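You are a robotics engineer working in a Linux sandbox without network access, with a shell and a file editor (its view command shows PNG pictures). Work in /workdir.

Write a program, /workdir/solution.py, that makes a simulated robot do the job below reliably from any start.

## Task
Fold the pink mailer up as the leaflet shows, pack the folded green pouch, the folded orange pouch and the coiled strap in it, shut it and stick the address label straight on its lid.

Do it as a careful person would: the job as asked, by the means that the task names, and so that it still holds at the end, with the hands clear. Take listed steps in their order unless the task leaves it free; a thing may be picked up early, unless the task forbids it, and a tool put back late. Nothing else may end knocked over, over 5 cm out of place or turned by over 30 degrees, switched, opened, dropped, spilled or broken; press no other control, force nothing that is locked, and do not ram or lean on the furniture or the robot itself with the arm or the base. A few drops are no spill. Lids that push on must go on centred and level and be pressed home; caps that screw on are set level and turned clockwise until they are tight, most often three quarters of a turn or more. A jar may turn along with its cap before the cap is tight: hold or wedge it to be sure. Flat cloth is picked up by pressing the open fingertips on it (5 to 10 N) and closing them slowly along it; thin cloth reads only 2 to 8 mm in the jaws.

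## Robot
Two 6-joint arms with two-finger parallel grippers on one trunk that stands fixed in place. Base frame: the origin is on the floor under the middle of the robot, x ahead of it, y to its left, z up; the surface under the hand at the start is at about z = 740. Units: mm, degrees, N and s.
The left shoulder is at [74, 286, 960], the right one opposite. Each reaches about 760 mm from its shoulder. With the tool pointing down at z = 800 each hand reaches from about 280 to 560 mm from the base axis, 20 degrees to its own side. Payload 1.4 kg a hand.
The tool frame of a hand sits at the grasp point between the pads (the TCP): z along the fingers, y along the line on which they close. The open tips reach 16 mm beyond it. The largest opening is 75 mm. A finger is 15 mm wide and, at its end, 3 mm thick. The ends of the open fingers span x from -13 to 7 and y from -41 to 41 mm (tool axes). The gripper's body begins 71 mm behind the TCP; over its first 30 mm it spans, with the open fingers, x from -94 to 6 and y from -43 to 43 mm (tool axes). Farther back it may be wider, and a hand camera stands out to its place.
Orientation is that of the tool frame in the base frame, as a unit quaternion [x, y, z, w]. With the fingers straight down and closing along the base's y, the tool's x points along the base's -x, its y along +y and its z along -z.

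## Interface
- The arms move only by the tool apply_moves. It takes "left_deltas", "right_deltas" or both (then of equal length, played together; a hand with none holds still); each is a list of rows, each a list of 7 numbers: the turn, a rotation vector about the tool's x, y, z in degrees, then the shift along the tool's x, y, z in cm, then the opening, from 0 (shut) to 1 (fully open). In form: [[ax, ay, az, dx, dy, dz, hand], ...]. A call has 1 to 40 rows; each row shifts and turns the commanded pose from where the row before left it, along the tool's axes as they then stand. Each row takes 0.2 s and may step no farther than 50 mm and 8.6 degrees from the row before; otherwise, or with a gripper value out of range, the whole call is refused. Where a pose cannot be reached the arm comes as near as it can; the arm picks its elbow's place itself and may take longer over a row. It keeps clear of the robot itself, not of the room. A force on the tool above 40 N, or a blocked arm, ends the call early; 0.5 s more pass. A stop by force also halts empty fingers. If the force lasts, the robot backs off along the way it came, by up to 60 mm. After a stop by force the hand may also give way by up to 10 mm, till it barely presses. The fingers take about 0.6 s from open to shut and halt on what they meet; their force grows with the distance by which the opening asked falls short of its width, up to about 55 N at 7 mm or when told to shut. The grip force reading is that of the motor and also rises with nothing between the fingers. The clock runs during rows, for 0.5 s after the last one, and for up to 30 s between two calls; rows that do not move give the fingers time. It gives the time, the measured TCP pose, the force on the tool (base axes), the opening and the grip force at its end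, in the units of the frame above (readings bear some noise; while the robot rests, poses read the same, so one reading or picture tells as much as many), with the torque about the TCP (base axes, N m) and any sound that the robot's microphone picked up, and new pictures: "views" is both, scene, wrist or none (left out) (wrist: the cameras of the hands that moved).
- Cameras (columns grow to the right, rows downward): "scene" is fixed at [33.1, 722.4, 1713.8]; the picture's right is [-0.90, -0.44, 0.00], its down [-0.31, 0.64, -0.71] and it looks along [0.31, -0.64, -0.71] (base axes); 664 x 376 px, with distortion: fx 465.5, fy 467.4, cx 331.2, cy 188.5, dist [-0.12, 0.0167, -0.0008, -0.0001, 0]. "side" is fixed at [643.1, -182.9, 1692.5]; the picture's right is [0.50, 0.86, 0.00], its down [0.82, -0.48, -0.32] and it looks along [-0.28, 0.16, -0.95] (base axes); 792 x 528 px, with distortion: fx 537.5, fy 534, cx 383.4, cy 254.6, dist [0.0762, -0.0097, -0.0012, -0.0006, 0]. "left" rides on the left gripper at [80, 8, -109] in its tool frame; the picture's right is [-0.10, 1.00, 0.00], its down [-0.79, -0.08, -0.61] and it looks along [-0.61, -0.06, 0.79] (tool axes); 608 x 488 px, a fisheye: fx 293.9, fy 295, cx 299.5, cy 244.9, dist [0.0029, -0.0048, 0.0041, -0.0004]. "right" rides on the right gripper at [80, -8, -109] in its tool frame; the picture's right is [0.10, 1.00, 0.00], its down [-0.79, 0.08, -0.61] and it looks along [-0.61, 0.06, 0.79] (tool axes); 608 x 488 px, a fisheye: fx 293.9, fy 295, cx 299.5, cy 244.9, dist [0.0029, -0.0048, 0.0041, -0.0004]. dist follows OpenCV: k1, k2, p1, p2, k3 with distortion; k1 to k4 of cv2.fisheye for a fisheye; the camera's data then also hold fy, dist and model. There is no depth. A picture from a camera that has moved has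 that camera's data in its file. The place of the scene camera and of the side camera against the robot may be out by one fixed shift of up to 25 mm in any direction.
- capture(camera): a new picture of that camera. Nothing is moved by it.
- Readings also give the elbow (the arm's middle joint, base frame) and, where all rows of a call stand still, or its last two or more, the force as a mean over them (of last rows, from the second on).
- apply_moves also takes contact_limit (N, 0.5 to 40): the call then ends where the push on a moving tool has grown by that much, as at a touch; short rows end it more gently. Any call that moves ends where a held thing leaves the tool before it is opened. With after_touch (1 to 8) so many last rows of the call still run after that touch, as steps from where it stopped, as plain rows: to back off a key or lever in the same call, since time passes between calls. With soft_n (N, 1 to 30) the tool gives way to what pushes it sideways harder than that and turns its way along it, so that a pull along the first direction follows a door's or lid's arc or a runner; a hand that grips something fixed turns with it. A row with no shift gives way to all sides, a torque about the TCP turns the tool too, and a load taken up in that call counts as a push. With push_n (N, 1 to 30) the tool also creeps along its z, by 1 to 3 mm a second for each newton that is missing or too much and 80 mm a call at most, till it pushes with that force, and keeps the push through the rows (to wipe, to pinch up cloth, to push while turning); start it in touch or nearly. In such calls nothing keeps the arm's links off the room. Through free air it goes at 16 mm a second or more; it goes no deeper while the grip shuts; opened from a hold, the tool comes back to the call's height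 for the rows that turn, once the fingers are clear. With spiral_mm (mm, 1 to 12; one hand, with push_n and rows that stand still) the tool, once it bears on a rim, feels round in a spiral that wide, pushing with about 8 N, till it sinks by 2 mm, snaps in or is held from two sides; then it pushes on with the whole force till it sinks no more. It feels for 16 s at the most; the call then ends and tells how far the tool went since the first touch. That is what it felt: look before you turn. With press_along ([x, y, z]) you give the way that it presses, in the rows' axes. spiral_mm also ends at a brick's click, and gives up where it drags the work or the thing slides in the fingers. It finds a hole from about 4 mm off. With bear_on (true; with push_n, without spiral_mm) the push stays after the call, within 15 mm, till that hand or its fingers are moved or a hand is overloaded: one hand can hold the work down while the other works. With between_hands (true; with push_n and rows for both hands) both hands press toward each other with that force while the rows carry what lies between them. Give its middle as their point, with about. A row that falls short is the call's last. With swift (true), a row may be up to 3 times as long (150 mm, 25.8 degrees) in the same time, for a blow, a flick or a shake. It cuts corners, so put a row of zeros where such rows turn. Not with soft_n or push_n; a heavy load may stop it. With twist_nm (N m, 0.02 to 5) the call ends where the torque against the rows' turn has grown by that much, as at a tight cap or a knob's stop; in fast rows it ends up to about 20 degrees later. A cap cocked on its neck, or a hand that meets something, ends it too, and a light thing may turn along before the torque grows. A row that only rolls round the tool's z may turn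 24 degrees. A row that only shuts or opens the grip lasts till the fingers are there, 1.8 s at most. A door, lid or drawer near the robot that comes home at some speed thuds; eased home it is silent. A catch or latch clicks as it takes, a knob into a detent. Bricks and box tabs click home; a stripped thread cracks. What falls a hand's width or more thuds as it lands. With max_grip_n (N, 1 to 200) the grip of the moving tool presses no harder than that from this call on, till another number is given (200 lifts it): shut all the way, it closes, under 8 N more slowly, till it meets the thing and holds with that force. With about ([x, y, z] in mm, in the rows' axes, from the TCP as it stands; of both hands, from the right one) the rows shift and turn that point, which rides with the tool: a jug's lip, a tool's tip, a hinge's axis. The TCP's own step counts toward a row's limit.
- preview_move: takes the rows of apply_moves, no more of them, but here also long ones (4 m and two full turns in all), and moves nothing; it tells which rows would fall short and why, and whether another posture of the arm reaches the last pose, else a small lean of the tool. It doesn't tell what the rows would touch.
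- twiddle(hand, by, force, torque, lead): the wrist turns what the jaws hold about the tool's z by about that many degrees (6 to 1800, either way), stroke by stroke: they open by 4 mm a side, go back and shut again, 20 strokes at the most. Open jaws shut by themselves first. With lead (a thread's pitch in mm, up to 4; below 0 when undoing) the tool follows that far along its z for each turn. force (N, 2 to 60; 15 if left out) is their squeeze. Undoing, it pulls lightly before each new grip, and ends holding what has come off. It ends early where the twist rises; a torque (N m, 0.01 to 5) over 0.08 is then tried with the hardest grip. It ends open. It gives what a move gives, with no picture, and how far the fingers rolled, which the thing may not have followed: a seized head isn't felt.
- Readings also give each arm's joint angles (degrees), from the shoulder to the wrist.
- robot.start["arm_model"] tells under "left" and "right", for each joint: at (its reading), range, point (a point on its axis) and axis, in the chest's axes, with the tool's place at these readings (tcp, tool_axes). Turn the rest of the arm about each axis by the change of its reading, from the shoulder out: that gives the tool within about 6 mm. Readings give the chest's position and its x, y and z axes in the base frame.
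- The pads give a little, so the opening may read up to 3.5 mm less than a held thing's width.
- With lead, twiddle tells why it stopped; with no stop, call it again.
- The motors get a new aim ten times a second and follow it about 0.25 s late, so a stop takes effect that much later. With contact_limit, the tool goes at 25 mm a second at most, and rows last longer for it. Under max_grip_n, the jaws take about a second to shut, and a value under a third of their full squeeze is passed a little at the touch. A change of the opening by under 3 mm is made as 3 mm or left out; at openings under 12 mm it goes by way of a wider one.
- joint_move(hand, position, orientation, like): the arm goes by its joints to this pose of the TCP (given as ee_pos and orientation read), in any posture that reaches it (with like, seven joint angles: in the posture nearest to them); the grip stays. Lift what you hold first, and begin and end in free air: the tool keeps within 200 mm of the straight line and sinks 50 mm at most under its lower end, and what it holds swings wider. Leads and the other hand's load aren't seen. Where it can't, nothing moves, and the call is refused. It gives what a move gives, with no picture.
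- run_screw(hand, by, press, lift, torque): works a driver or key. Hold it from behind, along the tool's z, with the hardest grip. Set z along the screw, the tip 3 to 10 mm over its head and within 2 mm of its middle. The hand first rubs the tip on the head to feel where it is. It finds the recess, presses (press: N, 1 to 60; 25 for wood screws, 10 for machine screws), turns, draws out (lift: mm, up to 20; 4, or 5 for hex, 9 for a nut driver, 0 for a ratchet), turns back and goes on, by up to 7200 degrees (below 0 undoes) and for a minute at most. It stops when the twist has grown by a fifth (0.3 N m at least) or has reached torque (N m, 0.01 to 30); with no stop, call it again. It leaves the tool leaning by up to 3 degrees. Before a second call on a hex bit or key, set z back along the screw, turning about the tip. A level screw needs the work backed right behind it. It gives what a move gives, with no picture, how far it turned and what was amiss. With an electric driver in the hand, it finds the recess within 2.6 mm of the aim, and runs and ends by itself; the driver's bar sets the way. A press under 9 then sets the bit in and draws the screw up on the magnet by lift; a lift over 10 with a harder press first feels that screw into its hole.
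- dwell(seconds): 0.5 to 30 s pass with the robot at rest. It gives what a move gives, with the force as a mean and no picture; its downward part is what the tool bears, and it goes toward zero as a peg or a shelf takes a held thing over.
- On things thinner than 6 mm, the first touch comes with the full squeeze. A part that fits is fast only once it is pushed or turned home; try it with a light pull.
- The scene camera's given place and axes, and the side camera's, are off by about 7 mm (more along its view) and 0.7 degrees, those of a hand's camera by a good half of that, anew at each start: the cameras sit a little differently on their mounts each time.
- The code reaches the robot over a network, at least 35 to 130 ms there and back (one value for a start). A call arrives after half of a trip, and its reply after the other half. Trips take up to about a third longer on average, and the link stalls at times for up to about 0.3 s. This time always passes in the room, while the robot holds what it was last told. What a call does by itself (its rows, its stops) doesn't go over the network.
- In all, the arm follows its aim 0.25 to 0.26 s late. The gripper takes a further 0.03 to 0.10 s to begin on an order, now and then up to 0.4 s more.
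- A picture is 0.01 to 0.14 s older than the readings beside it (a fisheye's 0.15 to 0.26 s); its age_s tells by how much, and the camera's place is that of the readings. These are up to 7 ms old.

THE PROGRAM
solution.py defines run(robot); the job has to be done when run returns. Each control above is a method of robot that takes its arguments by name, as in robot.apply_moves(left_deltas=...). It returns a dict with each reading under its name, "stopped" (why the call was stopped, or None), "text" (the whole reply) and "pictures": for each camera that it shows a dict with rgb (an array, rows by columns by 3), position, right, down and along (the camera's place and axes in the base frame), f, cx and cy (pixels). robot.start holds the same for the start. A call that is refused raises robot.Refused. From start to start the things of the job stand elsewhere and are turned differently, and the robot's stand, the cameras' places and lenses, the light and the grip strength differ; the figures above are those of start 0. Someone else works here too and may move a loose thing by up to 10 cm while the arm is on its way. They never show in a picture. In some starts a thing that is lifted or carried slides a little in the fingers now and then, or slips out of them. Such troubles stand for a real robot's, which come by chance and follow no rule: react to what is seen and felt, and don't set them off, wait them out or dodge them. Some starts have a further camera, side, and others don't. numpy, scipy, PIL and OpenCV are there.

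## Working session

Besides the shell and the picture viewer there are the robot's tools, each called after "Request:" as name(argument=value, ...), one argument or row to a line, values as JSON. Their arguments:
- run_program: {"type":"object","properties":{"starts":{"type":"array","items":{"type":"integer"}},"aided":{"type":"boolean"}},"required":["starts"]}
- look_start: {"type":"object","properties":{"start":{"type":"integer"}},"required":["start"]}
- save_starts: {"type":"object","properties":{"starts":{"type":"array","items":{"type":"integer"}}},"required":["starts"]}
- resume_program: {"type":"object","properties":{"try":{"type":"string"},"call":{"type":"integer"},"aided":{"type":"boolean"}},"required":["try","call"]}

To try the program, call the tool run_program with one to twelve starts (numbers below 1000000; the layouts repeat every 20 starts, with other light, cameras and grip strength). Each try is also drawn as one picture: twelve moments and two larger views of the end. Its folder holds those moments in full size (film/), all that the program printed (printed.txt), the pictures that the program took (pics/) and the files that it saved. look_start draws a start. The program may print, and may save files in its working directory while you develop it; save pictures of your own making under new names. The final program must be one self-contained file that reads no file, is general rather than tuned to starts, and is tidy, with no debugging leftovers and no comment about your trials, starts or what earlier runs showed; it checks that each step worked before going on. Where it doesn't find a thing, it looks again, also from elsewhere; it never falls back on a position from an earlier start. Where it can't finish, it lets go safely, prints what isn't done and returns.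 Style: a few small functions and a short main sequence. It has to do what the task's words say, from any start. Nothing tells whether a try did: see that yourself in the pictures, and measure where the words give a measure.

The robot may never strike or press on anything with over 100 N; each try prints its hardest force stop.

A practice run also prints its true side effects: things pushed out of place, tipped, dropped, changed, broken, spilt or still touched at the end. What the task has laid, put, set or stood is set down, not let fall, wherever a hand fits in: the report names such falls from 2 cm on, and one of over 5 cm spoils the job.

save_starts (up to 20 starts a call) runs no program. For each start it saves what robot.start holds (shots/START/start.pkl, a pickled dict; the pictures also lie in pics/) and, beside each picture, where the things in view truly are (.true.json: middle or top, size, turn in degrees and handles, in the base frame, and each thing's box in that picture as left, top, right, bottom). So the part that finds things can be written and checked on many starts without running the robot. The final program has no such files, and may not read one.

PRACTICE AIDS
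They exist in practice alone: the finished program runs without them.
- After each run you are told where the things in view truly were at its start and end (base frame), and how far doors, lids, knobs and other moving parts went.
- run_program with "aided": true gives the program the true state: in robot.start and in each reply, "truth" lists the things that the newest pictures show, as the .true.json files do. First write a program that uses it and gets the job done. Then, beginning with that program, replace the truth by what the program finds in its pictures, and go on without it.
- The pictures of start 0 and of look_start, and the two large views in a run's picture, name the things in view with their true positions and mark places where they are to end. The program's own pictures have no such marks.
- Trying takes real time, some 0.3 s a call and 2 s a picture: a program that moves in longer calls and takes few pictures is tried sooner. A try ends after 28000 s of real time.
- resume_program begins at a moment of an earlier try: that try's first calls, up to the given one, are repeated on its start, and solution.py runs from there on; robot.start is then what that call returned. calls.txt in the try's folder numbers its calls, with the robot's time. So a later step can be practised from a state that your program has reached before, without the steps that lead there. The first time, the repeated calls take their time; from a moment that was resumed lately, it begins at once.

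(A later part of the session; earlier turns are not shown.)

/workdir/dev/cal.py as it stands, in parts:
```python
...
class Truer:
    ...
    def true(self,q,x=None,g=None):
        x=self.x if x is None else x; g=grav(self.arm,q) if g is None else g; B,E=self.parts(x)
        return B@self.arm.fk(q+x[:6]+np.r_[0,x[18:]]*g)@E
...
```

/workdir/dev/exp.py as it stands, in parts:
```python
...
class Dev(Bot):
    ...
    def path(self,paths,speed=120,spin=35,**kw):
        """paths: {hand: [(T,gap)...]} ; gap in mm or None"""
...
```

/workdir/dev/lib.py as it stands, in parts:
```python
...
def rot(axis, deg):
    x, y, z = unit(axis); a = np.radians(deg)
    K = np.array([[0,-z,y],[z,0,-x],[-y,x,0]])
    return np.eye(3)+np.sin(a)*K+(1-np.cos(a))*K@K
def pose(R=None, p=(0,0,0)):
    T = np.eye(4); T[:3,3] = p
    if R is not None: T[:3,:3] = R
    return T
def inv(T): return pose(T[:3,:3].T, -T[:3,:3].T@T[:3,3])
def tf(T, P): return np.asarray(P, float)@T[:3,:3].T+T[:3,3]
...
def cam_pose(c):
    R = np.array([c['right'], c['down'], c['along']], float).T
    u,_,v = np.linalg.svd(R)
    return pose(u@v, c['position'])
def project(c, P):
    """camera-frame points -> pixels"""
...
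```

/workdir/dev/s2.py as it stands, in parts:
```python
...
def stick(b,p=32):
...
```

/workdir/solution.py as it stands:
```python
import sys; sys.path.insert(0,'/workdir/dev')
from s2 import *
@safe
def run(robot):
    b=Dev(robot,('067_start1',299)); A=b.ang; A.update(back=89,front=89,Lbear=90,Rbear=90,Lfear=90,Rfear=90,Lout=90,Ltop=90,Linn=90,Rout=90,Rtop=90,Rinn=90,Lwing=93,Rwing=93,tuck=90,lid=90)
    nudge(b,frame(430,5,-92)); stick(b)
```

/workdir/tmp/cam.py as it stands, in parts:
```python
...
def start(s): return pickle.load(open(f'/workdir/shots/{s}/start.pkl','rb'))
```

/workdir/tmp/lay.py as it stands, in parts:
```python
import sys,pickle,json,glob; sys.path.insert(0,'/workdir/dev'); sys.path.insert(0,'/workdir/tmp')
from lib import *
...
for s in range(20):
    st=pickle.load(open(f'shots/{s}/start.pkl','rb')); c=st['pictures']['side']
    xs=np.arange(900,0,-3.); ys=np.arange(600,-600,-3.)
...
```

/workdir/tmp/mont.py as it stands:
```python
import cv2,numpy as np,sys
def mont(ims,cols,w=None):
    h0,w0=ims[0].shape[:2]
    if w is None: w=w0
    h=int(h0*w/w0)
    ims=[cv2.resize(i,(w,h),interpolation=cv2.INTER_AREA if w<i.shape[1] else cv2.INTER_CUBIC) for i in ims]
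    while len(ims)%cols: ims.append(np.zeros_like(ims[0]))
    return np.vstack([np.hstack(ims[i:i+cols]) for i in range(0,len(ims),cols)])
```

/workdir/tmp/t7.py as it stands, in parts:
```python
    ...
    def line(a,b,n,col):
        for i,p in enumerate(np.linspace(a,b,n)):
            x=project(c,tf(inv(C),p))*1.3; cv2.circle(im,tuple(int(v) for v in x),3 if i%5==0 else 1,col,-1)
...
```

Request:
resume_program(
  try="067_start1",
  call=299,
  aided=true,
)

```text
start 1: the program ran to its end; ended at 581 s after 22 calls; force stops 0; side effects: none; picture: runs/068_start1/film.png
truly, at the start (base frame, mm): pink mailer middle [390.0, 30.0, 741.0], turned -79.0 degrees; folded green pouch middle [590.0, -368.0, 749.0], turned -75.0 degrees; pink mailer inside top [394.0, 31.0, 743.0], turned -79.0 degrees; folded orange pouch middle [447.0, -394.0, 749.0], turned 95.0 degrees; coiled strap middle [584.0, -140.0, 749.0], turned -96.0 degrees; address label middle [617.0, 230.0, 815.0], turned -74.0 degrees; pink mailer left inner wall middle [353.0, 220.0, 741.0], turned to 0.0 degrees (shut 90.0, open 0.0); pink mailer left wall top middle [359.0, 188.0, 741.0], turned to 0.0 degrees (shut 90.0, open 0.0); pink mailer left outer wall middle [366.0, 154.0, 741.0], turned to -0.0 degrees (shut 90.0, open 0.0); pink mailer left front ear middle [283.0, 129.0, 741.0], turned to -0.0 degrees (shut 90.0, open 0.0); pink mailer left back ear middle [452.0, 162.0, 741.0], turned to 0.0 degrees (shut 90.0, open 0.0); pink mailer left lid wing middle [539.0, 168.0, 741.0], turned to 0.0 degrees (shut 90.0, open 0.0)
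truly, at the end (base frame, mm): pink mailer middle [422.0, 8.0, 741.0], turned -88.0 degrees; folded green pouch middle [590.0, -368.0, 749.0], turned -75.0 degrees; folded orange pouch middle [447.0, -394.0, 749.0], turned 95.0 degrees; coiled strap middle [484.0, -491.0, 749.0], turned -134.0 degrees; address label middle [425.0, -10.0, 803.0], turned -88.0 degrees; pink mailer lid middle [422.0, 8.0, 800.0], turned to 91.2 degrees (shut 90.0, open 0.0); pink mailer right wall top middle [426.0, -84.0, 803.0], turned to 90.1 degrees (shut 90.0, open 0.0); pink mailer right lid wing middle [426.0, -75.0, 778.0], turned to 92.7 degrees (shut 90.0, open 0.0); pink mailer back wall middle [477.0, 11.0, 772.0], turned to 91.2 degrees (shut 90.0, open 0.0); pink mailer right inner wall middle [425.0, -80.0, 773.0], turned to 89.2 degrees (shut 90.0, open 0.0); pink mailer right outer wall middle [426.0, -88.0, 772.0], turned to 89.5 degrees (shut 90.0, open 0.0); pink mailer tuck flap middle [368.0, 6.0, 771.0], turned to 88.4 degrees (shut 90.0, open 0.0); pink mailer front wall middle [365.0, 6.0, 772.0], turned to 89.2 degrees (shut 90.0, open 0.0); pink mailer left wall top middle [418.0, 101.0, 803.0], turned to 88.2 degrees (shut 90.0, open 0.0); pink mailer left lid wing middle [419.0, 91.0, 778.0], turned to 94.4 degrees (shut 90.0, open 0.0); pink mailer left outer wall middle [417.0, 104.0, 772.0], turned to 89.5 degrees (shut 90.0, open 0.0)
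truly, parts that move: pink mailer left inner wall turns from 90 (shut) to 0 (open) degrees: 0 at the start, 0 to 91.1 on the way, 91.1 at the end; pink mailer left wall top turns from 90 (shut) to 0 (open) degrees: 0 at the start, 0 to 88.2 on the way, 88.2 at the end; pink mailer left outer wall turns from 90 (shut) to 0 (open) degrees: -0 at the start, -0 to 89.5 on the way, 89.5 at the end; pink mailer left front ear turns from 90 (shut) to 0 (open) degrees: -0 at the start, -0 to 89.5 on the way, 89.5 at the end; pink mailer left back ear turns from 90 (shut) to 0 (open) degrees: 0 at the start, 0 to 0 on the way, 0 at the end; pink mailer left lid wing turns from 90 (shut) to 0 (open) degrees: 0 at the start, 0 to 94.4 on the way, 94.4 at the end; pink mailer lid turns from 90 (shut) to 0 (open) degrees: 91.1 at the start, 89.9 to 91.2 on the way, 91.2 at the end; pink mailer front wall turns from 90 (shut) to 0 (open) degrees: 89.1 at the start, 89.1 to 89.3 on the way, 89.2 at the end
```

```bash
cd /workdir; cat runs/068*/log.txt; python tmp/show.py last left,right 303-999 3 500
```

```text
[303] nudged t=553.9 moved [-2.8 -7.1] 4 z 741.0 tilt 0 | fwall=89 Lwing=94 Ltop=88 lid=90 Rfear=90 Rinn=89 Rwing=93 Rout=90 Rtop=90 tuck=90
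[306] over t=559.7 moved [0. 0.] 0 z 741.0 tilt 0 | 
    (array([18.3,  9.4, 96. ]), -88.0, 37, [812.0, 860.0])
[307]  l tip [ 19.  -26.   71.2] err [-0.   1.   3.2] [-0.2  0.1  0.1] F [ 0.1 -0.4  0.8] gap 0.4
[308] down t=563.2 moved [-0. -1.] 0 z 741.0 tilt 0 | 
    (array([18.2,  4.4, 70. ]), -88.0, 1, [803.0, 818.0])
[310]  r tip [27.7 23.6 64.2] err [ 2.7 -1.4  3.2] [-0.7 -0.4 -0.2] F [ 1.3 -0.7 11.4] gap 0.0
[311] held t=567.0 moved [-0. -1.] 0 z 741.0 tilt 0 | 
    (array([18.2,  4.4, 70. ]), -88.0, 1, [803.0, 818.0])
[312]  l tip [ 17.7 -26.   70.4] err [-1.3 -1.  -1.6] [-0.1  0.5  0.1] F [ 0.3  0.2 -0.6] gap 11.8
[313] open t=568.1 moved [-0. -1.] 0 z 741.0 tilt 0 | 
    (array([18.1,  2.4, 67. ]), -88.0, 2, [801.0, 812.0])
[314]  l tip [ 19.3 -59.8  69.2] err [ 0.3  0.2 -2.8] [-0.6  0.5 -0.1] F [ 1.4  0.3 -0.4] gap 11.8
[315] out t=570.7 moved [-0. -1.] 0 z 741.0 tilt 0 | 
    (array([18.1,  1.4, 63. ]), -88.0, 2, [801.0, 804.0])
[317] away t=573.9 moved [-0. -1.] 0 z 741.0 tilt 0 | 
    (array([18.1,  1.4, 63. ]), -88.0, 2, [801.0, 804.0])
[319] free t=575.8 moved [-0. -1.] 0 z 741.0 tilt 0 | 
    (array([18.1,  1.4, 63. ]), -88.0, 2, [801.0, 804.0])
[321] later t=580.5 moved [-0. -1.] 0 z 741.0 tilt 0 | 
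    (array([18.1,  1.4, 63. ]), -88.0, 2, [801.0, 804.0])
/workdir/runs/068_start1 9
```

View /workdir/tmp/o.png

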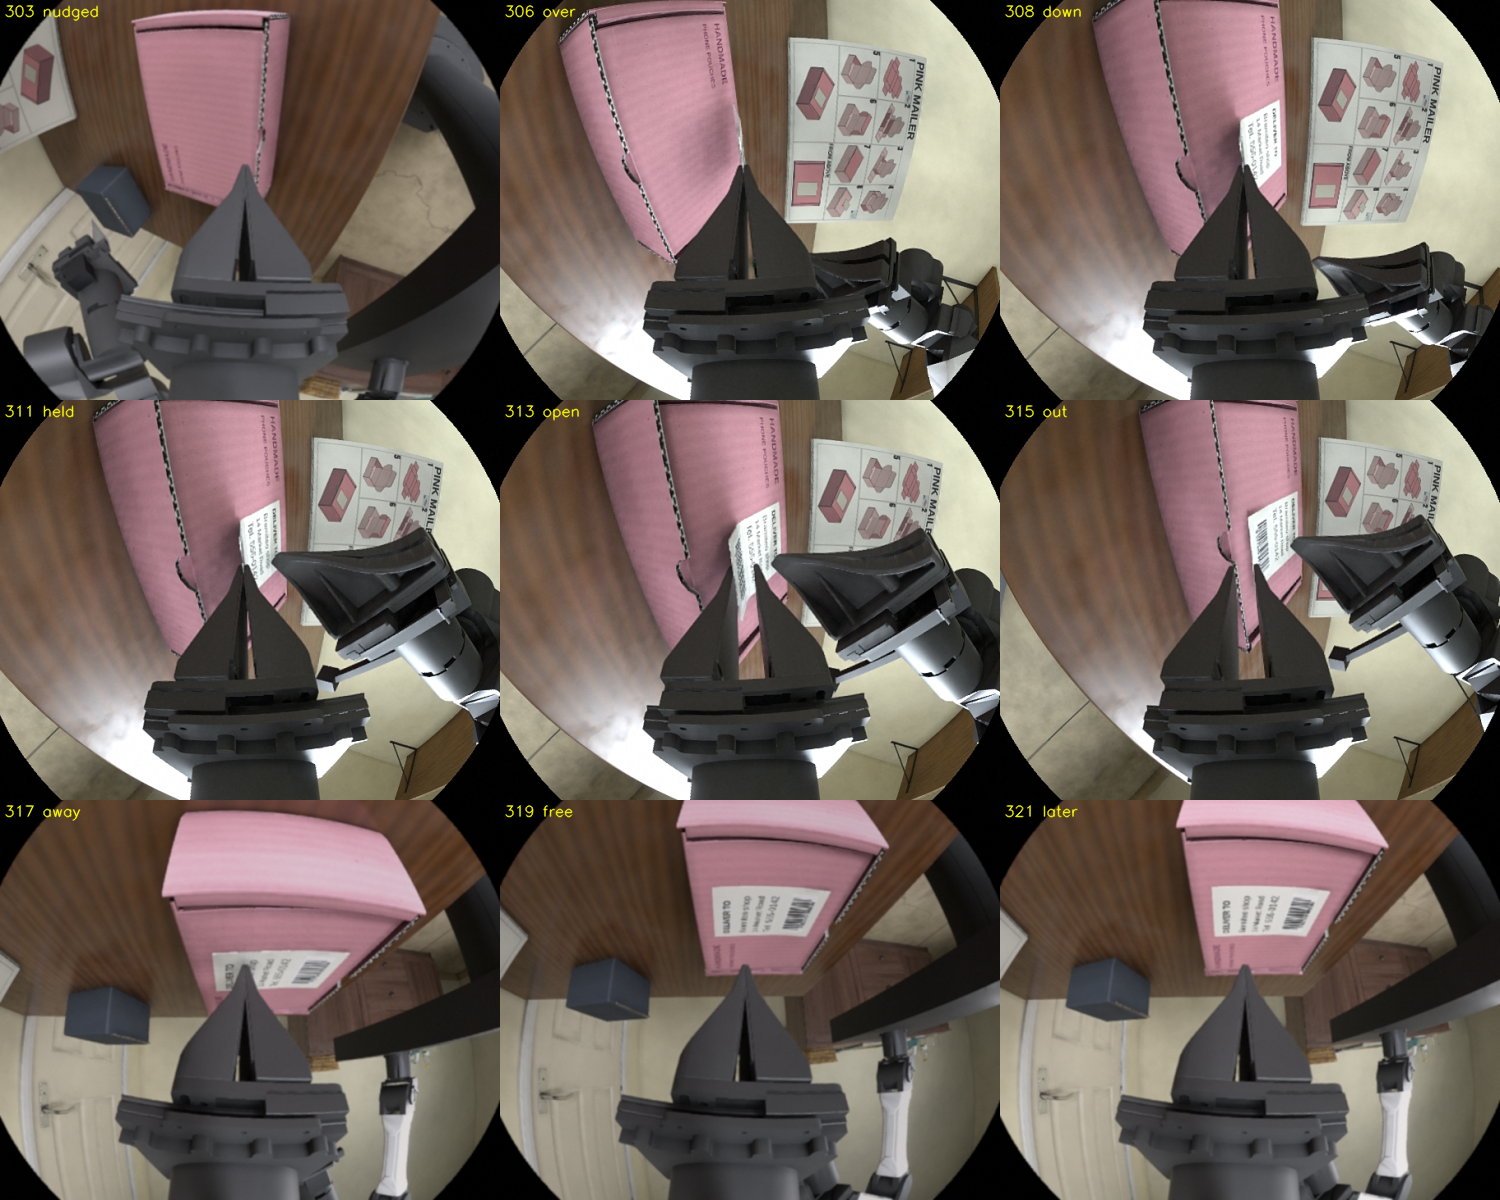

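```bash
cd /workdir
cat tmp/lay.py; python - <<'E'
import sys,pickle,json,glob; sys.path.insert(0,'/workdir/dev'); sys.path.insert(0,'/workdir/tmp')
from lib import *
from mont import mont
for cam in('side','scene'):
  ims=[]
  for s in range(20):
    st=pickle.load(open(f'shots/{s}/start.pkl','rb')); c=st['pictures'][cam]
    x,y=np.meshgrid(np.arange(900,100,-3.3),np.arange(650,-600,-3.3),indexing='ij'); P=np.stack([x,y,x*0+742],-1)
    px=project(c,tf(inv(cam_pose(c)),P)).astype(np.float32); im=cv2.remap(c['rgb'][...,::-1].copy(),px[...,0],px[...,1],cv2.INTER_LINEAR)
    for X_ in range(200,900,100): cv2.line(im,(0,int((900-X_)/3.3)),(8,int((900-X_)/3.3)),(0,255,255),1)
    for Y_ in range(-500,601,100):
        for X_ in range(200,900,100): cv2.circle(im,(int((650-Y_)/3.3),int((900-X_)/3.3)),1,(0,255,255) if Y_ and X_!=500 else (0,0,255),-1)
    cv2.putText(im,str(s),(4,16),0,.6,(0,255,255),2); ims.append(im)
  cv2.imwrite(f'tmp/m_{cam}.png',mont(ims,4))
E
```

```text
import sys,pickle,json,glob; sys.path.insert(0,'/workdir/dev'); sys.path.insert(0,'/workdir/tmp')
from lib import *
from mont import mont
ims=[]
for s in range(20):
    st=pickle.load(open(f'shots/{s}/start.pkl','rb')); c=st['pictures']['side']
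    xs=np.arange(900,0,-3.); ys=np.arange(600,-600,-3.)
    P=np.stack([*np.meshgrid(xs,ys,indexing='ij'),np.full((len(xs),len(ys)),740.)],-1)
    px=project(c,tf(inv(cam_pose(c)),P)).astype(np.float32)
    im=cv2.remap(c['rgb'][...,::-1].copy(),px[...,0],px[...,1],cv2.INTER_LINEAR)
    for x in(200,300,400,600): cv2.line(im,(0,(900-x)//3),(400,(900-x)//3),(0,255,255) if x==300 else (200,200,200),1)
    cv2.line(im,(200,0),(200,300),(200,200,200),1)
    cv2.putText(im,str(s),(4,16),0,.6,(0,255,0),2); ims.append(im)
cv2.imwrite('tmp/o.png',mont(ims,4))
```

View /workdir/tmp/m_side.png

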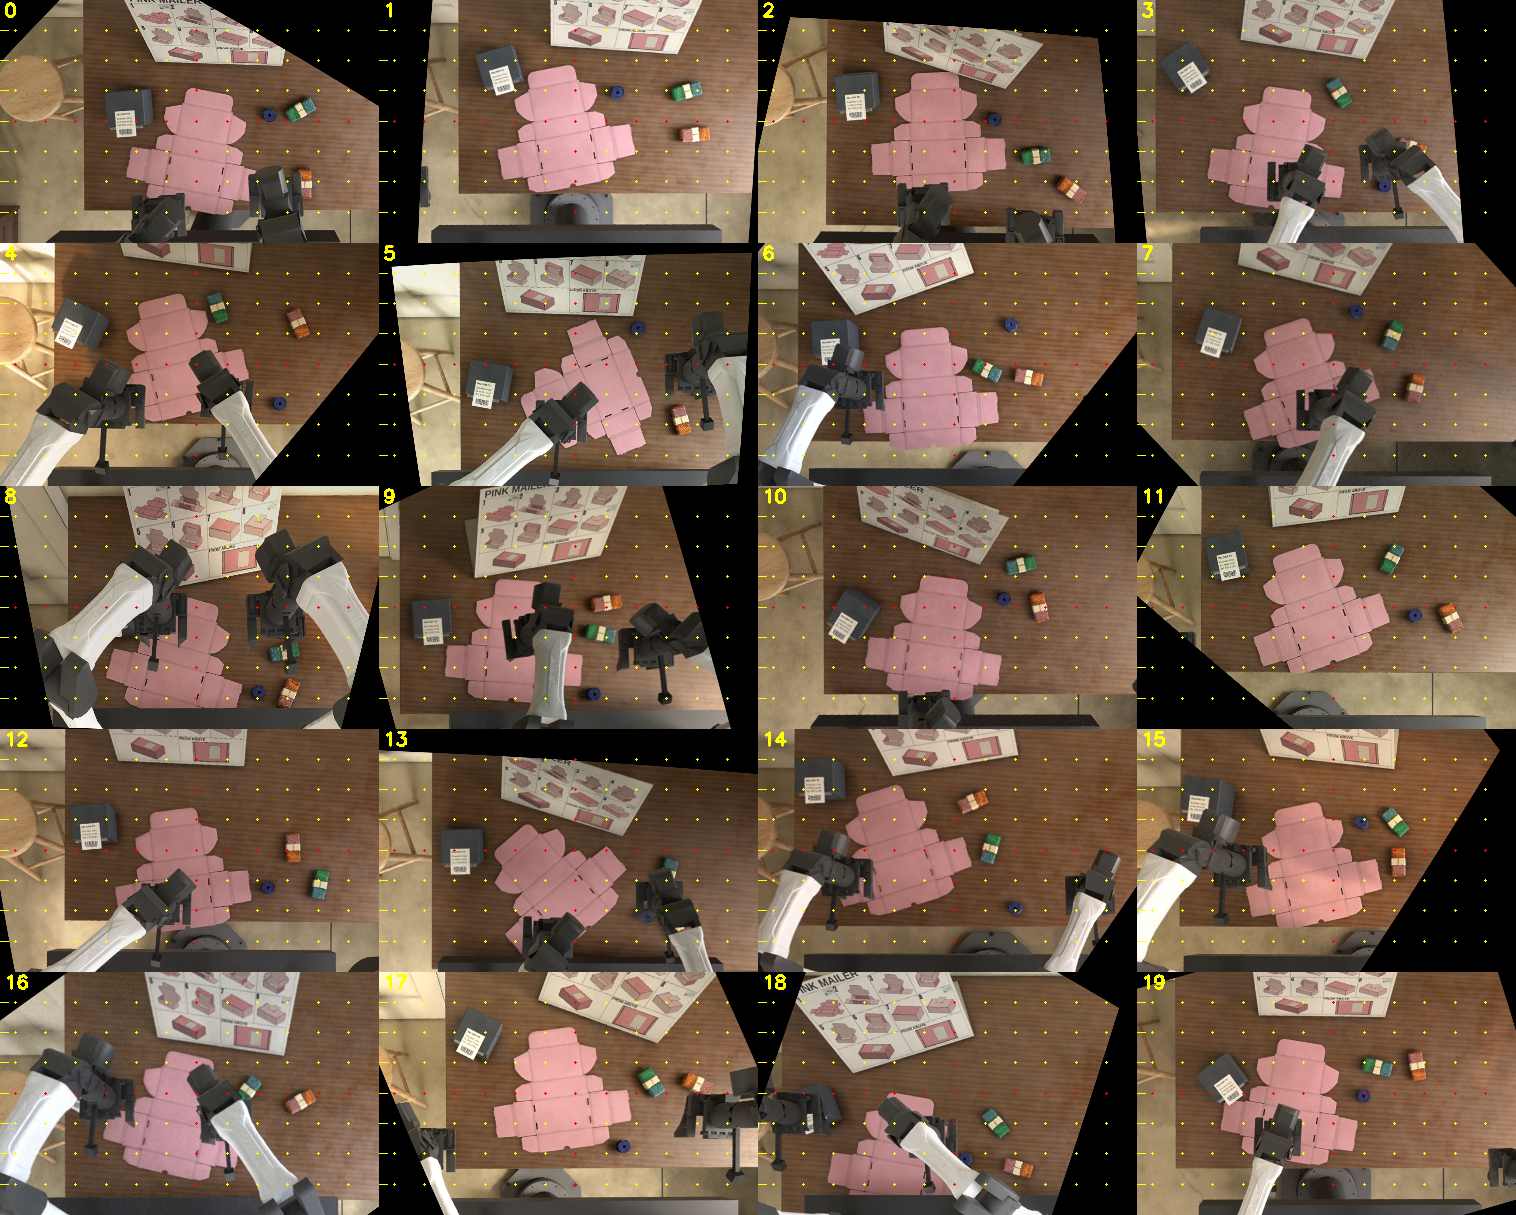

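View /workdir/tmp/m_scene.png

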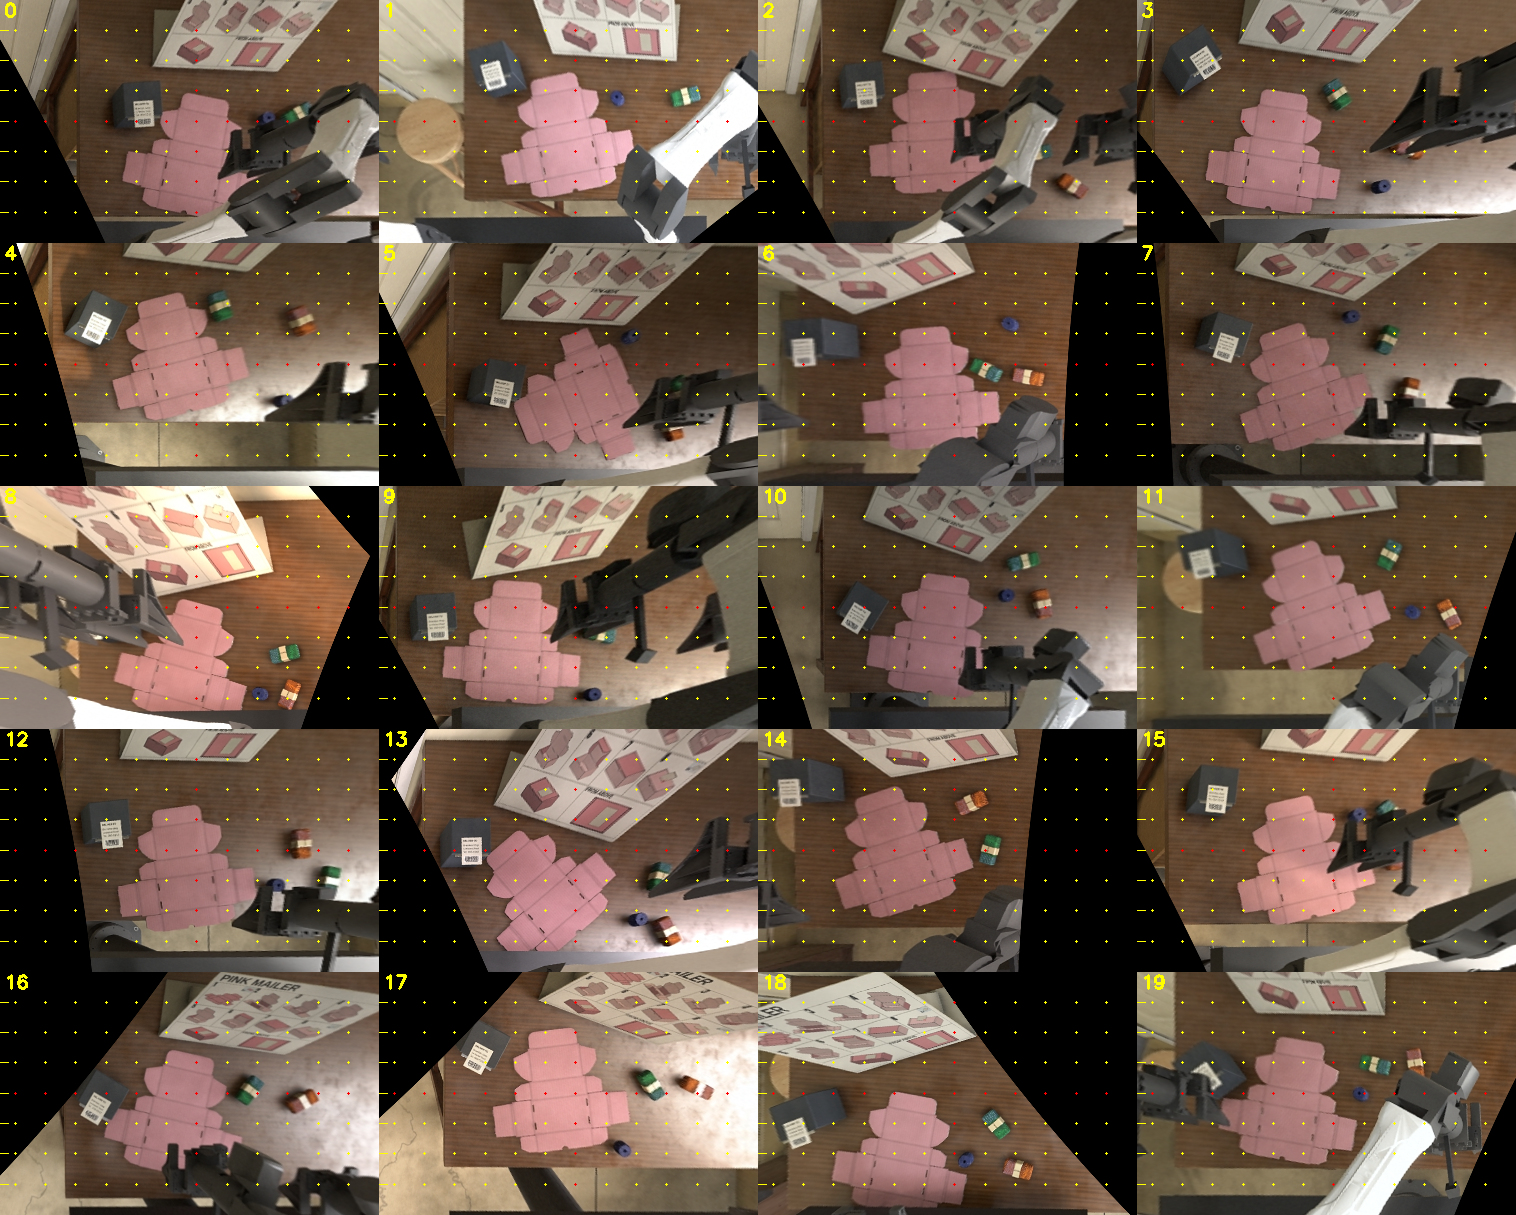

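```bash
cd /workdir; for r in runs/004* runs/050* runs/052* runs/057* runs/063* runs/068*; do echo $r $(ls $r/snap* | wc -l) $(stat -c '%y' $(ls $r/snap* | head -1) $(ls $r/snap* | tail -1) $r/film.png| cut -c12-19) $(head -2 $r/calls.txt | tail -1 | cut -c1-60) $(tail -1 $r/calls.txt | cut -c1-60); done; ls runs | tail -70 | tr '\n' ' '; grep -h "t=" runs/057*/log.txt | sed -n '1p;$p' | cut -c1-50;  grep -h "t=" runs/050*/log.txt | sed -n '1p;$p' | cut -c1-50; cat runs/050*/log.txt | cut -c1-170 | sed -n 20,70p; du -sh runs; df -h . | tail -1
```

```text
runs/004_start1 30 21:36:22 21:37:41 00:00:00 2 4.8 s apply_moves 89 102.6 s capture
runs/004_start2 30 21:36:23 21:37:43 00:00:00 2 6.0 s apply_moves 89 107.2 s capture
runs/050_start1 44 01:39:30 01:43:30 00:00:00 2 5.2 s apply_moves 146 286.4 s capture
runs/052_start1 7 01:48:11 01:48:53 00:00:00 2 5.2 s apply_moves 100 208.4 s capture
runs/057_start1 16 01:58:35 02:01:01 00:00:00 2 5.2 s apply_moves 146 309.3 s apply_moves
runs/063_start1 12 02:22:11 02:24:35 00:00:00 2 5.2 s apply_moves 247 475.5 s capture
runs/068_start1 9 02:41:35 02:42:24 00:00:00 2 5.2 s apply_moves 321 580.6 s capture
002_start0 003_start0 004_start1 004_start2 005_start1 006_start1 007_start1 008_start1 009_start1 010_start1 011_start1 012_start1 013_start1 014_start1 015_start1 016_start1 017_start1 018_start1 019_start1 020_start1 021_start1 022_start1 023_start1 024_start1 025_start1 026_start1 027_start1 028_start1 029_start1 030_start1 031_start1 032_start1 033_start1 034_start1 035_start1 036_start1 037_start1 038_start1 039_start1 040_start1 041_start1 042_start1 043_start1 044_start1 045_start1 046_start1 047_start1 048_start1 049_start1 050_start1 051_start1 052_start1 053_start1 054_start1 055_start1 056_start1 057_start1 058_start1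 059_start1 060_start1 061_start1 062_start1 063_start1 064_start1 065_start1 066_start1 067_start1 068_start1 [99] 135 t=206.6 moved [-1.   0.1] 1 z 741.0 tilt 
[145] rest t=306.0 moved [0. 0.] 0 z 741.0 tilt 0 
[16] curl t=43.1 moved [-2.  0.] 0 z 742.0 tilt 0 
[146] rest t=286.3 moved [0. 0.] 0 z 741.0 tilt 0 
[49] over t=119.4 moved [0. 0.] 0 z 742.0 tilt 0 | bwall=132 Lbear=-1 Lfear=1 Linn=12 Ltop=1 lid=8
[50]  r tip [ 9.2 14.4 39.8] err [-0.8 -8.5  4. ] [-2.1  0.6 -0. ] F [ 1.1 -0.9  5.5] gap 0.0
[51] slid t=121.7 moved [ 1.  -0.1] 0 z 742.0 tilt 0 | bwall=139 Lbear=-5 Lfear=1 Linn=12 Ltop=1 lid=2 Rbear=-5
[52]  r tip [ 9.7  8.8 33.4] err [ -0.3 -12.3  -0.4] [-2.9 -0.  -0.1] F [-0.8  5.   9.3] gap 0.0
[53] 12 t=124.4 moved [ 1.  -0.1] 0 z 742.0 tilt 0 | bwall=145 Rbear=-18
[54]  r tip [10.   6.  29.4] err [ -0.  -11.5   0.1] [-2.9  0.2 -0.1] F [-0.4  4.7 12.5] gap 0.0
[55] 14 t=126.9 moved [ 1.  -0.1] 0 z 741.0 tilt 0 | bwall=149 Rbear=-29
[56]  r tip [10.9  3.3 25.4] err [  0.9 -12.3  -1. ] [-3.1 -0.  -0. ] F [-1.1  4.2 15.1] gap 0.0
[57] 16 t=129.2 moved [ 1.  -0.1] 0 z 741.0 tilt 0 | bwall=152 Rbear=-40
[60] held t=134.1 moved [ 1.  -0.1] 0 z 742.0 tilt 0 | bwall=156 Lbear=-56 Lfear=1 Linn=12 Ltop=1 lid=2 Rbear=-56
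[63] rest t=138.2 moved [ 1.  -0.1] 0 z 742.0 tilt 0 | Lbear=-27 Lfear=1 Linn=12 Ltop=1 Rbear=-27 Rinn=5
[70] shoved t=153.0 moved [-12.  -4.] 1 z 741.0 tilt 0 | bwall=82 Lbear=-27 Ltop=1 lid=1 Rbear=-27
[75] shut r tip [ 55.  -86.5  -2.9] err [ 0.  -6.1 -3.5] [-1.8  0.4  0.1] F [-0.1 -0.8 23.4] gap 69.9
[76] tilt r tip [ 55.4 -82.4   7.3] err [ 0.4 -2.7 -4.4] [ 0.  -0.8  0.3] F [-0.3 -2.4 21.9] gap 68.5
[77] curl t=170.8 moved [-0. -1.] -1 z 741.0 tilt 0 | bwall=82 fwall=20 Lfear=1 Linn=12 Ltop=1
  .. 79 ["right hand out of reach, approached as far as the arm can: row 1 (row 1: the arm can't take that pose from this posture; short by 0.0 mm and 5.0 degrees)"]
  !! None
[80] rest t=176.8 moved [1. 2.] 0 z 741.0 tilt 0 | bwall=82 fwall=6 Lfear=1 Linn=12 Ltop=1
  .. 81 ["right hand out of reach, approached as far as the arm can: row 10 (row 10: the arm would meet the robot's body; short by 10.0 mm and 2.0 degrees)"]
  !! None
[83] hold l tip [-58.8   1.   -4.3] err [-8.8 -7.  -7. ] [-0.7  1.8  0.1] F [-0.5 -1.  26.8] gap 0.0
[84]  r tip [ 59.4 -85.3  10.6] err [-4.9  6.8 -0.4] [0.1 0.4 0.6] F [  0.6 -11.7  28.2] gap 44.4
[85] pad t=186.3 moved [0. 1.] -1 z 741.0 tilt 0 | bwall=82 Lbear=-27 Lfear=1 Linn=12 Ltop=1 Rout=1
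[86]  r tip [ 61.5 -82.6  11.7] err [ -2.    2.6 -21.2] [-4.2  2.1 -1.5] F [ 0.5 -5.7 12.1] gap 44.8
[87] a30 t=187.9 moved [0. 1.] -1 z 741.0 tilt 0 | bwall=82 Lbear=-27 Lfear=1 Linn=12 Ltop=1 Rout=1
[88]  r tip [ 68.  -57.1  19.4] err [  5.8   6.9 -36.2] [-4.7  1.7 -2. ] F [-1.2  0.  -0.6] gap 44.8
[89] a60 t=189.8 moved [0. 1.] -1 z 741.0 tilt 0 | bwall=82 fwall=4 Lbear=-27 Lfear=1 Ltop=1 Rout=1
[90]  r tip [ 75.3 -26.8  15.5] err [ 10.3  11.  -41.6] [-3.6  0.6 -2.2] F [ 0.6 -0.9  0.6] gap 24.1
[91] a100 t=192.6 moved [0. 1.] -1 z 741.0 tilt 0 | bwall=82 fwall=4 Lbear=-27 Lfear=1 Ltop=1 Rbear=-27 Rout=1
[93] rest t=195.1 moved [0. 1.] -1 z 741.0 tilt 0 | bwall=82 fwall=4 Lbear=-27 Lfear=1 Linn=12 Ltop=1 Rout=1
[97] hold l tip [-152.1   -5.9   -0.6] err [-2.1 -5.9 -3.3] [-0.5  0.9 -0.2] F [-0.9 -1.6 24.7] gap 0.0
[100] 135 t=208.0 moved [-1. 15.] 4 z 742.0 tilt 0 | fwall=4 Lbear=-27 Lfear=1 Linn=12
  .. 101 ['stopped in row 3 (right hand): the force on the tool passed its limit at 41 N (the readings are from after the stop); the commanded pose is now the measured on
  !! stopped in row 3 (right hand): the force on the tool passed its limit at 41 N (the readings are from after the stop); the commanded pose is now the measured one
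[101]  r tip [  55.6 -109.6   -0. ] err [0. 0. 0.] [0. 0. 0.] F [-2.6  0.8  4.8] gap 0.0
[102] 12 t=209.2 moved [-1. 18.] 4 z 742.0 tilt 0 | bwall=82 fwall=4 Rfear=0
[103]  r tip [-12.4 -40.9  68. ] err [-42.4  63.6  62.8] [17.   9.2 -2.4] F [-0.5  0.7  0. ] gap 0.0
[104] 14 t=212.7 moved [-4. 33.] 9 z 742.0 tilt 0 | bwall=82 fwall=6 Rfear=0
[105]  r tip [-16.7 -33.3  80.2] err [-46.7  71.1  73.6] [19.2 10.9 -3. ] F [-0.2  0.2 -1.3] gap 0.0
[106] 16 t=215.0 moved [-4. 33.] 9 z 742.0 tilt 0 | bwall=82 fwall=6 Rfear=0
[107]  r tip [-21.6 -27.1  90.4] err [-51.6  77.2  83.8] [20.9 12.2 -3.2] F [-0.6  0.1 -0.6] gap 0.0
[108] 18 t=217.3 moved [-4. 33.] 9 z 742.0 tilt 0 | bwall=82 fwall=6 Rfear=0
[109]  r tip [-26.4 -20.5 103.2] err [-56.4  83.9  96.6] [23.2 13.8 -4.2] F [-0.8  0.1 -0.9] gap 0.0
[110] 20 t=219.6 moved [-4. 33.] 9 z 742.0 tilt 0 | bwall=82 fwall=6
[111]  r tip [-28.6 -14.5 115. ] err [-58.6  89.8 108.4] [25.1 14.8 -4.9] F [-0.6  0.  -1. ] gap 0.0
[112] 22 t=221.9 moved [-4. 33.] 9 z 742.0 tilt 0 | bwall=82 fwall=6
[113]  r tip [-31.6  -8.1 126. ] err [-61.6  96.3 119.4] [27.2 16.2 -5.6] F [ 0.1 -0.3 -1.7] gap 0.0
[114] 24 t=224.2 moved [-4. 33.] 9 z 742.0 tilt 0 | bwall=82 fwall=6
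[115]  r tip [-33.6  -3.1 139.4] err [-63.6 101.3 132.8] [28.9 17.4 -6.5] F [-0.1  0.   0. ] gap 0.0
[116] 26 t=226.5 moved [-4. 33.] 9 z 742.0 tilt 0 | bwall=82 fwall=6
[117]  r tip [-37.    2.5 153.4] err [-67.  106.8 146.8] [31.2 19.3 -7.3] F [-0.  -0.6 -0.2] gap 0.0
1.5G	runs
/dev/vda        252G  3.0G   79G   4% /
```

```bash
cd /workdir; cat runs/052*/log.txt | cut -c1-170 | tail -32; cat runs/057*/log.txt | cut -c1-190 | tail -32; cat runs/056*/log.txt | cut -c1-190 | tail -22
```

```text
[80] rest t=177.3 moved [0. 1.] 0 z 741.0 tilt 0 | bwall=82 fwall=7 Lfear=1 Linn=12 Ltop=1
[83] hold l tip [-59.8   0.9  -4. ] err [-9.8 -7.1 -6.7] [-0.9  1.7  0.3] F [-0.4 -0.9 26.9] gap 0.0
[84]  r tip [ 65.5 -92.5  12.7] err [ 1.2 -0.4  1.7] [ 0.3 -0.2  0.1] F [ 1.1 -3.7 -0.2] gap 45.9
[85] pad t=187.0 moved [0. 0.] 0 z 741.0 tilt 0 | bwall=82 fwall=7 Lbear=-27 Lfear=1 Linn=12 Ltop=1
[86]  r tip [ 68.3 -82.2  32.2] err [ 4.9  3.  -0.8] [ 0.6 -1.3 -0.5] F [-1.3 -2.7 -3.3] gap 45.9
[87] a30 t=188.7 moved [1. 2.] 1 z 741.0 tilt 0 | bwall=82 fwall=26 Lbear=-27 Lfear=1 Linn=12 Ltop=1
[88]  r tip [ 68.3 -66.7  50.5] err [ 6.2 -2.8 -5.2] [-0.8 -1.6 -0.1] F [ 0.2 -2.7 -3.1] gap 45.9
[89] a60 t=190.6 moved [1.1 3. ] 1 z 741.0 tilt 0 | bwall=82 fwall=48 Lbear=-27 Lfear=1 Linn=12 Ltop=1
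[90]  r tip [ 68.9 -35.2  57. ] err [ 3.9  2.6 -0.2] [ 0.4 -0.4 -1.1] F [ 3.3 -5.2 -0.1] gap 24.8
[91] a100 t=193.0 moved [2.1 8. ] 4 z 741.0 tilt 0 | bwall=82 fwall=86 Lbear=-27 Lfear=1 Ltop=1
[93] rest t=195.5 moved [2.1 8. ] 4 z 741.0 tilt 0 | bwall=82 fwall=42 Lbear=-27 Lfear=1 Linn=12 Ltop=1 lid=1
[97] hold l tip [-156.    -7.9   -1.4] err [-6.  -7.9 -4.1] [-1.1  0.9 -0.1] F [-0.7 -4.6 24.7] gap 0.0
[100] 135 t=208.4 moved [-1.3 31.2] 10 z 741.0 tilt 0 | bwall=82 fwall=80 Lbear=-27 Lfear=1 Linn=12
  !! need f 80.2
[96] hold l tip [-44.1  25.7   0.8] err [-4.1 -4.3 -1.9] [-0.5  0.6 -0.3] F [-2.9 -2.9 22.4] gap 0.0
[99] 135 t=206.6 moved [-1.   0.1] 1 z 741.0 tilt 0 | bwall=82 fwall=134 Lbear=-27 Ltop=1 lid=1
[100]  r tip [ 47.2 -20.9  32.7] err [ 2.2 -0.1 -0.7] [ 0.3 -0.2 -0.5] F [-1.1 -3.6  9.6] gap 0.0
[101] 12 t=209.3 moved [0. 0.] 0 z 741.0 tilt 0 | bwall=82 fwall=141 Rbear=-27 Rfear=-13
[102]  r tip [ 47.  -19.4  29.8] err [ 2.  -0.3 -1.7] [ 0.  -0.5 -0.5] F [-1.  -4.2 11.6] gap 0.0
[103] 14 t=211.6 moved [0. 0.] 0 z 741.0 tilt 0 | bwall=82 fwall=144 Rbear=-27 Rfear=-22
[104]  r tip [ 47.1 -19.1  26.8] err [ 2.1 -1.7 -2.4] [-0.2 -0.5 -0.2] F [-1.  -3.4 13.7] gap 0.0
[105] 16 t=213.9 moved [0.1 1. ] 0 z 741.0 tilt 0 | bwall=82 fwall=148 Rbear=-27 Rfear=-29
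[106]  r tip [ 47.5 -18.4  20.4] err [ 2.5 -2.4 -6.6] [-0.  -0.3 -0.2] F [-1.4 -0.5 10.4] gap 0.0
[107] 18 t=216.2 moved [0. 0.] 0 z 741.0 tilt 0 | bwall=82 fwall=155 Rbear=-27 Rfear=-59
[110] held t=221.3 moved [0. 0.] 0 z 741.0 tilt 0 | bwall=82 fwall=155 Lbear=-27 Lfear=-60 Ltop=1 Rbear=-27 Rfear=-60
[113] rest t=224.8 moved [0. 0.] 0 z 741.0 tilt 0 | bwall=82 fwall=121 Lbear=-27 Lfear=-32 Linn=12 Ltop=1 lid=1 Rfear=-32
[117] hold l tip [-50.9  -8.3   2.2] err [-5.9 -3.3 -0.5] [-0.7  0.8  0.3] F [-2.1 -1.1 24.6] gap 0.0
[119]  r tip [59.1 39.3 31. ] err [-2.9  3.8  7.3] [1.5 1.3 0.1] F [ 0.8 -1.6  1.2] gap 0.0
[121] ear t=247.6 moved [ 1.  -0.1] 0 z 741.0 tilt 0 | bwall=78 fwall=92 Lfear=-32 lid=1 Rbear=151 Rfear=-32
[123] rest t=250.5 moved [ 1.  -0.1] 0 z 741.0 tilt 0 | bwall=78 fwall=92 Lfear=-32 Rbear=87 Rfear=-32 Rinn=5
[125]  r tip [ 65.3 -38.5  18.7] err [ 3.3 -3.  -5. ] [-0.5 -1.5 -0.2] F [-0.2  4.4 -1.5] gap 0.0
[127] ear t=263.1 moved [-0.9  1.1] 0 z 741.0 tilt 0 | bwall=78 fwall=83 Lbear=-27 Lfear=-32 Ltop=1 Rbear=86 Rfear=149
[129] rest t=265.5 moved [-0.9  1.1] 0 z 741.0 tilt 0 | bwall=78 fwall=83 Lbear=-27 Lfear=-32 Rbear=86 Rfear=85 Rinn=5
[133] hold r tip [ 47.1 -10.7  -2.1] err [ 2.1 -5.7 -4.8] [-1.1 -0.7  0.2] F [-0.2 -0.6 20.8] gap 0.0
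[135]  l tip [-59.   40.9  30. ] err [3.  5.4 6.2] [ 1.2 -1.5  0.3] F [-3.1 -2.5  1.2] gap 0.0
[137] ear t=288.0 moved [0. 0.] 0 z 741.0 tilt 0 | bwall=74 fwall=83 Lbear=149 Ltop=1 lid=1 Rbear=86 Rfear=85
[139] rest t=290.9 moved [0. 0.] 0 z 741.0 tilt 0 | bwall=74 fwall=83 Lbear=85 Linn=12 Ltop=1 Rbear=86 Rfear=85
[141]  l tip [-62.5 -41.4  22.4] err [-0.5 -5.9 -1.3] [-1.3 -0.2 -0.4] F [ 0.5  3.5 -1.3] gap 0.0
[143] ear t=303.5 moved [0. 0.] 0 z 741.0 tilt 0 | bwall=74 fwall=83 Lbear=85 Lfear=156 Ltop=1 Rbear=86 Rfear=85
[145] rest t=306.0 moved [0. 0.] 0 z 741.0 tilt 0 | bwall=74 fwall=83 Lbear=85 Lfear=90 Linn=12 Ltop=1 Rbear=86 Rfear=85
[96] hold l tip [-44.4  26.2   1. ] err [-4.4 -3.8 -1.7] [-0.5  0.6 -0.1] F [-3.1 -3.5 23. ] gap 0.0
[99] 135 t=206.6 moved [-0.9  1.1] 1 z 741.0 tilt 0 | bwall=82 fwall=133 Lbear=-27 Ltop=1 lid=1
  .. 100 ['stopped in row 10 (left hand): the arm was blocked (hand on something outside); the commanded pose is now the measured one']
  !! stopped in row 10 (left hand): the arm was blocked (hand on something outside); the commanded pose is now the measured one
```

```bash
cd /workdir; cat > tmp/col.py <<'E'
import sys,pickle,json,glob; sys.path.insert(0,'/workdir/dev')
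from lib import *
im=np.full((900,1400,3),255,np.uint8)
def put(k,f,col):
    l=np.log(f+8.); a=l[:,0]-l[:,1]; b=l[:,2]-l[:,1]
    for x,y in zip(a,b): cv2.circle(im,(int(k*700+300+x*330),int(450-y*400)),1,col,-1)
rng=np.random.default_rng(0)
for s in range(20):
    st=pickle.load(open(f'shots/{s}/start.pkl','rb')); T={}
    for f in glob.glob(f'shots/{s}/pics/*.true.json'):
        d=json.load(open(f)); T.update({t['name']:t for t in (d if isinstance(d,list) else d['things'])})
    line=f'{s:2d}'
    for cam in('scene','side','left','right'):
        c=st['pictures'][cam]; g=cv2.GaussianBlur(c['rgb'].astype(np.float32),(0,0),.8); k=int(cam in('left','right'))
        def samp(name,u,v,z,n=60):
            t=T[name]; P=tf(pose(rot(Z,t['yaw']),[*t['centre'][:2],0]),np.c_[rng.uniform(*u,n),rng.uniform(*v,n),np.full(n,z)]); Pc=tf(inv(cam_pose(c)),P); px=project(c,Pc).astype(int)
            ok=(px[:,0]>0)&(px[:,0]<g.shape[1])&(px[:,1]>0)&(px[:,1]<(g.shape[0] if not k else 230))&(Pc[:,2]>0); return g[px[ok,1],px[ok,0]]
        p=samp('pink mailer',(-60,60),(-60,230),742); put(k,p,(255,0,255)); w=samp('pink mailer',(240,420),(0,260),740); put(k,w,(0,100,180))
        if len(p)>10: line+=f' {cam} {np.median(p,0).astype(int)}'
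        if not k:
            put(k,samp('folded green pouch',(-42,42),(-16,16),758,30),(0,180,0)); put(k,samp('folded orange pouch',(-42,42),(-16,16),758,30),(0,0,255)); put(k,samp('coiled strap',(-10,10),(-10,10),758,15),(255,0,0)); put(k,samp('address label',(-40,40),(55,85),815,15),(0,0,0))
    print(line)
for k in(0,1):
    for t in np.arange(-.8,1.01,.2): cv2.line(im,(int(k*700+300+t*330),0),(int(k*700+300+t*330),900),(200,200,200) if abs(t)>.01 else (0,0,0),1); cv2.line(im,(k*700,int(450-t*400)),(k*700+700,int(450-t*400)),(200,200,200) if abs(t)>.01 else (0,0,0),1)
cv2.imwrite('tmp/o.png',im)
E
python tmp/col.py
```

```text
 0 scene [172 122 123] side [201 146 148] left [165 121 125] right [187 132 134]
 1 scene [220 165 173] side [229 169 176] left [219 170 182]
 2 scene [161 111 109] side [192 135 131] left [180 123 119] right [185 131 127]
 3 scene [176 127 131] side [192 139 140] left [191 132 132] right [161 111 113]
 4 scene [189 136 130] side [188 131 123] left [214 149 137] right [203 144 138]
 5 scene [157 109 108] side [188 139 140] left [207 156 160] right [189 144 148]
 6 scene [179 126 130] side [194 143 150] left [202 156 167]
 7 scene [148 103 101] side [166 116 113] left [135  96  94]
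 8 scene [216 144 137] side [167 117 113] left [180 130 128] right [151 105 102]
 9 scene [201 145 142] side [173 124 122] left [203 152 151] right [165 122 120]
10 scene [143 101 105] side [182 128 129] left [157 107 106]
11 scene [175 127 127] side [199 145 141]
12 scene [162 115 114] side [166 115 114] left [157 111 111] right [154 109 110]
13 scene [194 131 138] side [167 116 115] left [202 145 151] right [171 123 124]
14 scene [161 109 107] side [172 116 111] left [178 127 130]
15 scene [194 137 133] side [199 136 129] left [225 153 141]
16 scene [175 125 128] side [197 148 158] left [161 116 120] right [197 140 139]
17 scene [225 158 155] side [240 173 168] right [223 151 143]
18 scene [188 138 139] side [148 101  98] left [170 120 120] right [178 128 129]
19 scene [170 122 120] side [200 140 135] left [179 127 123]
```

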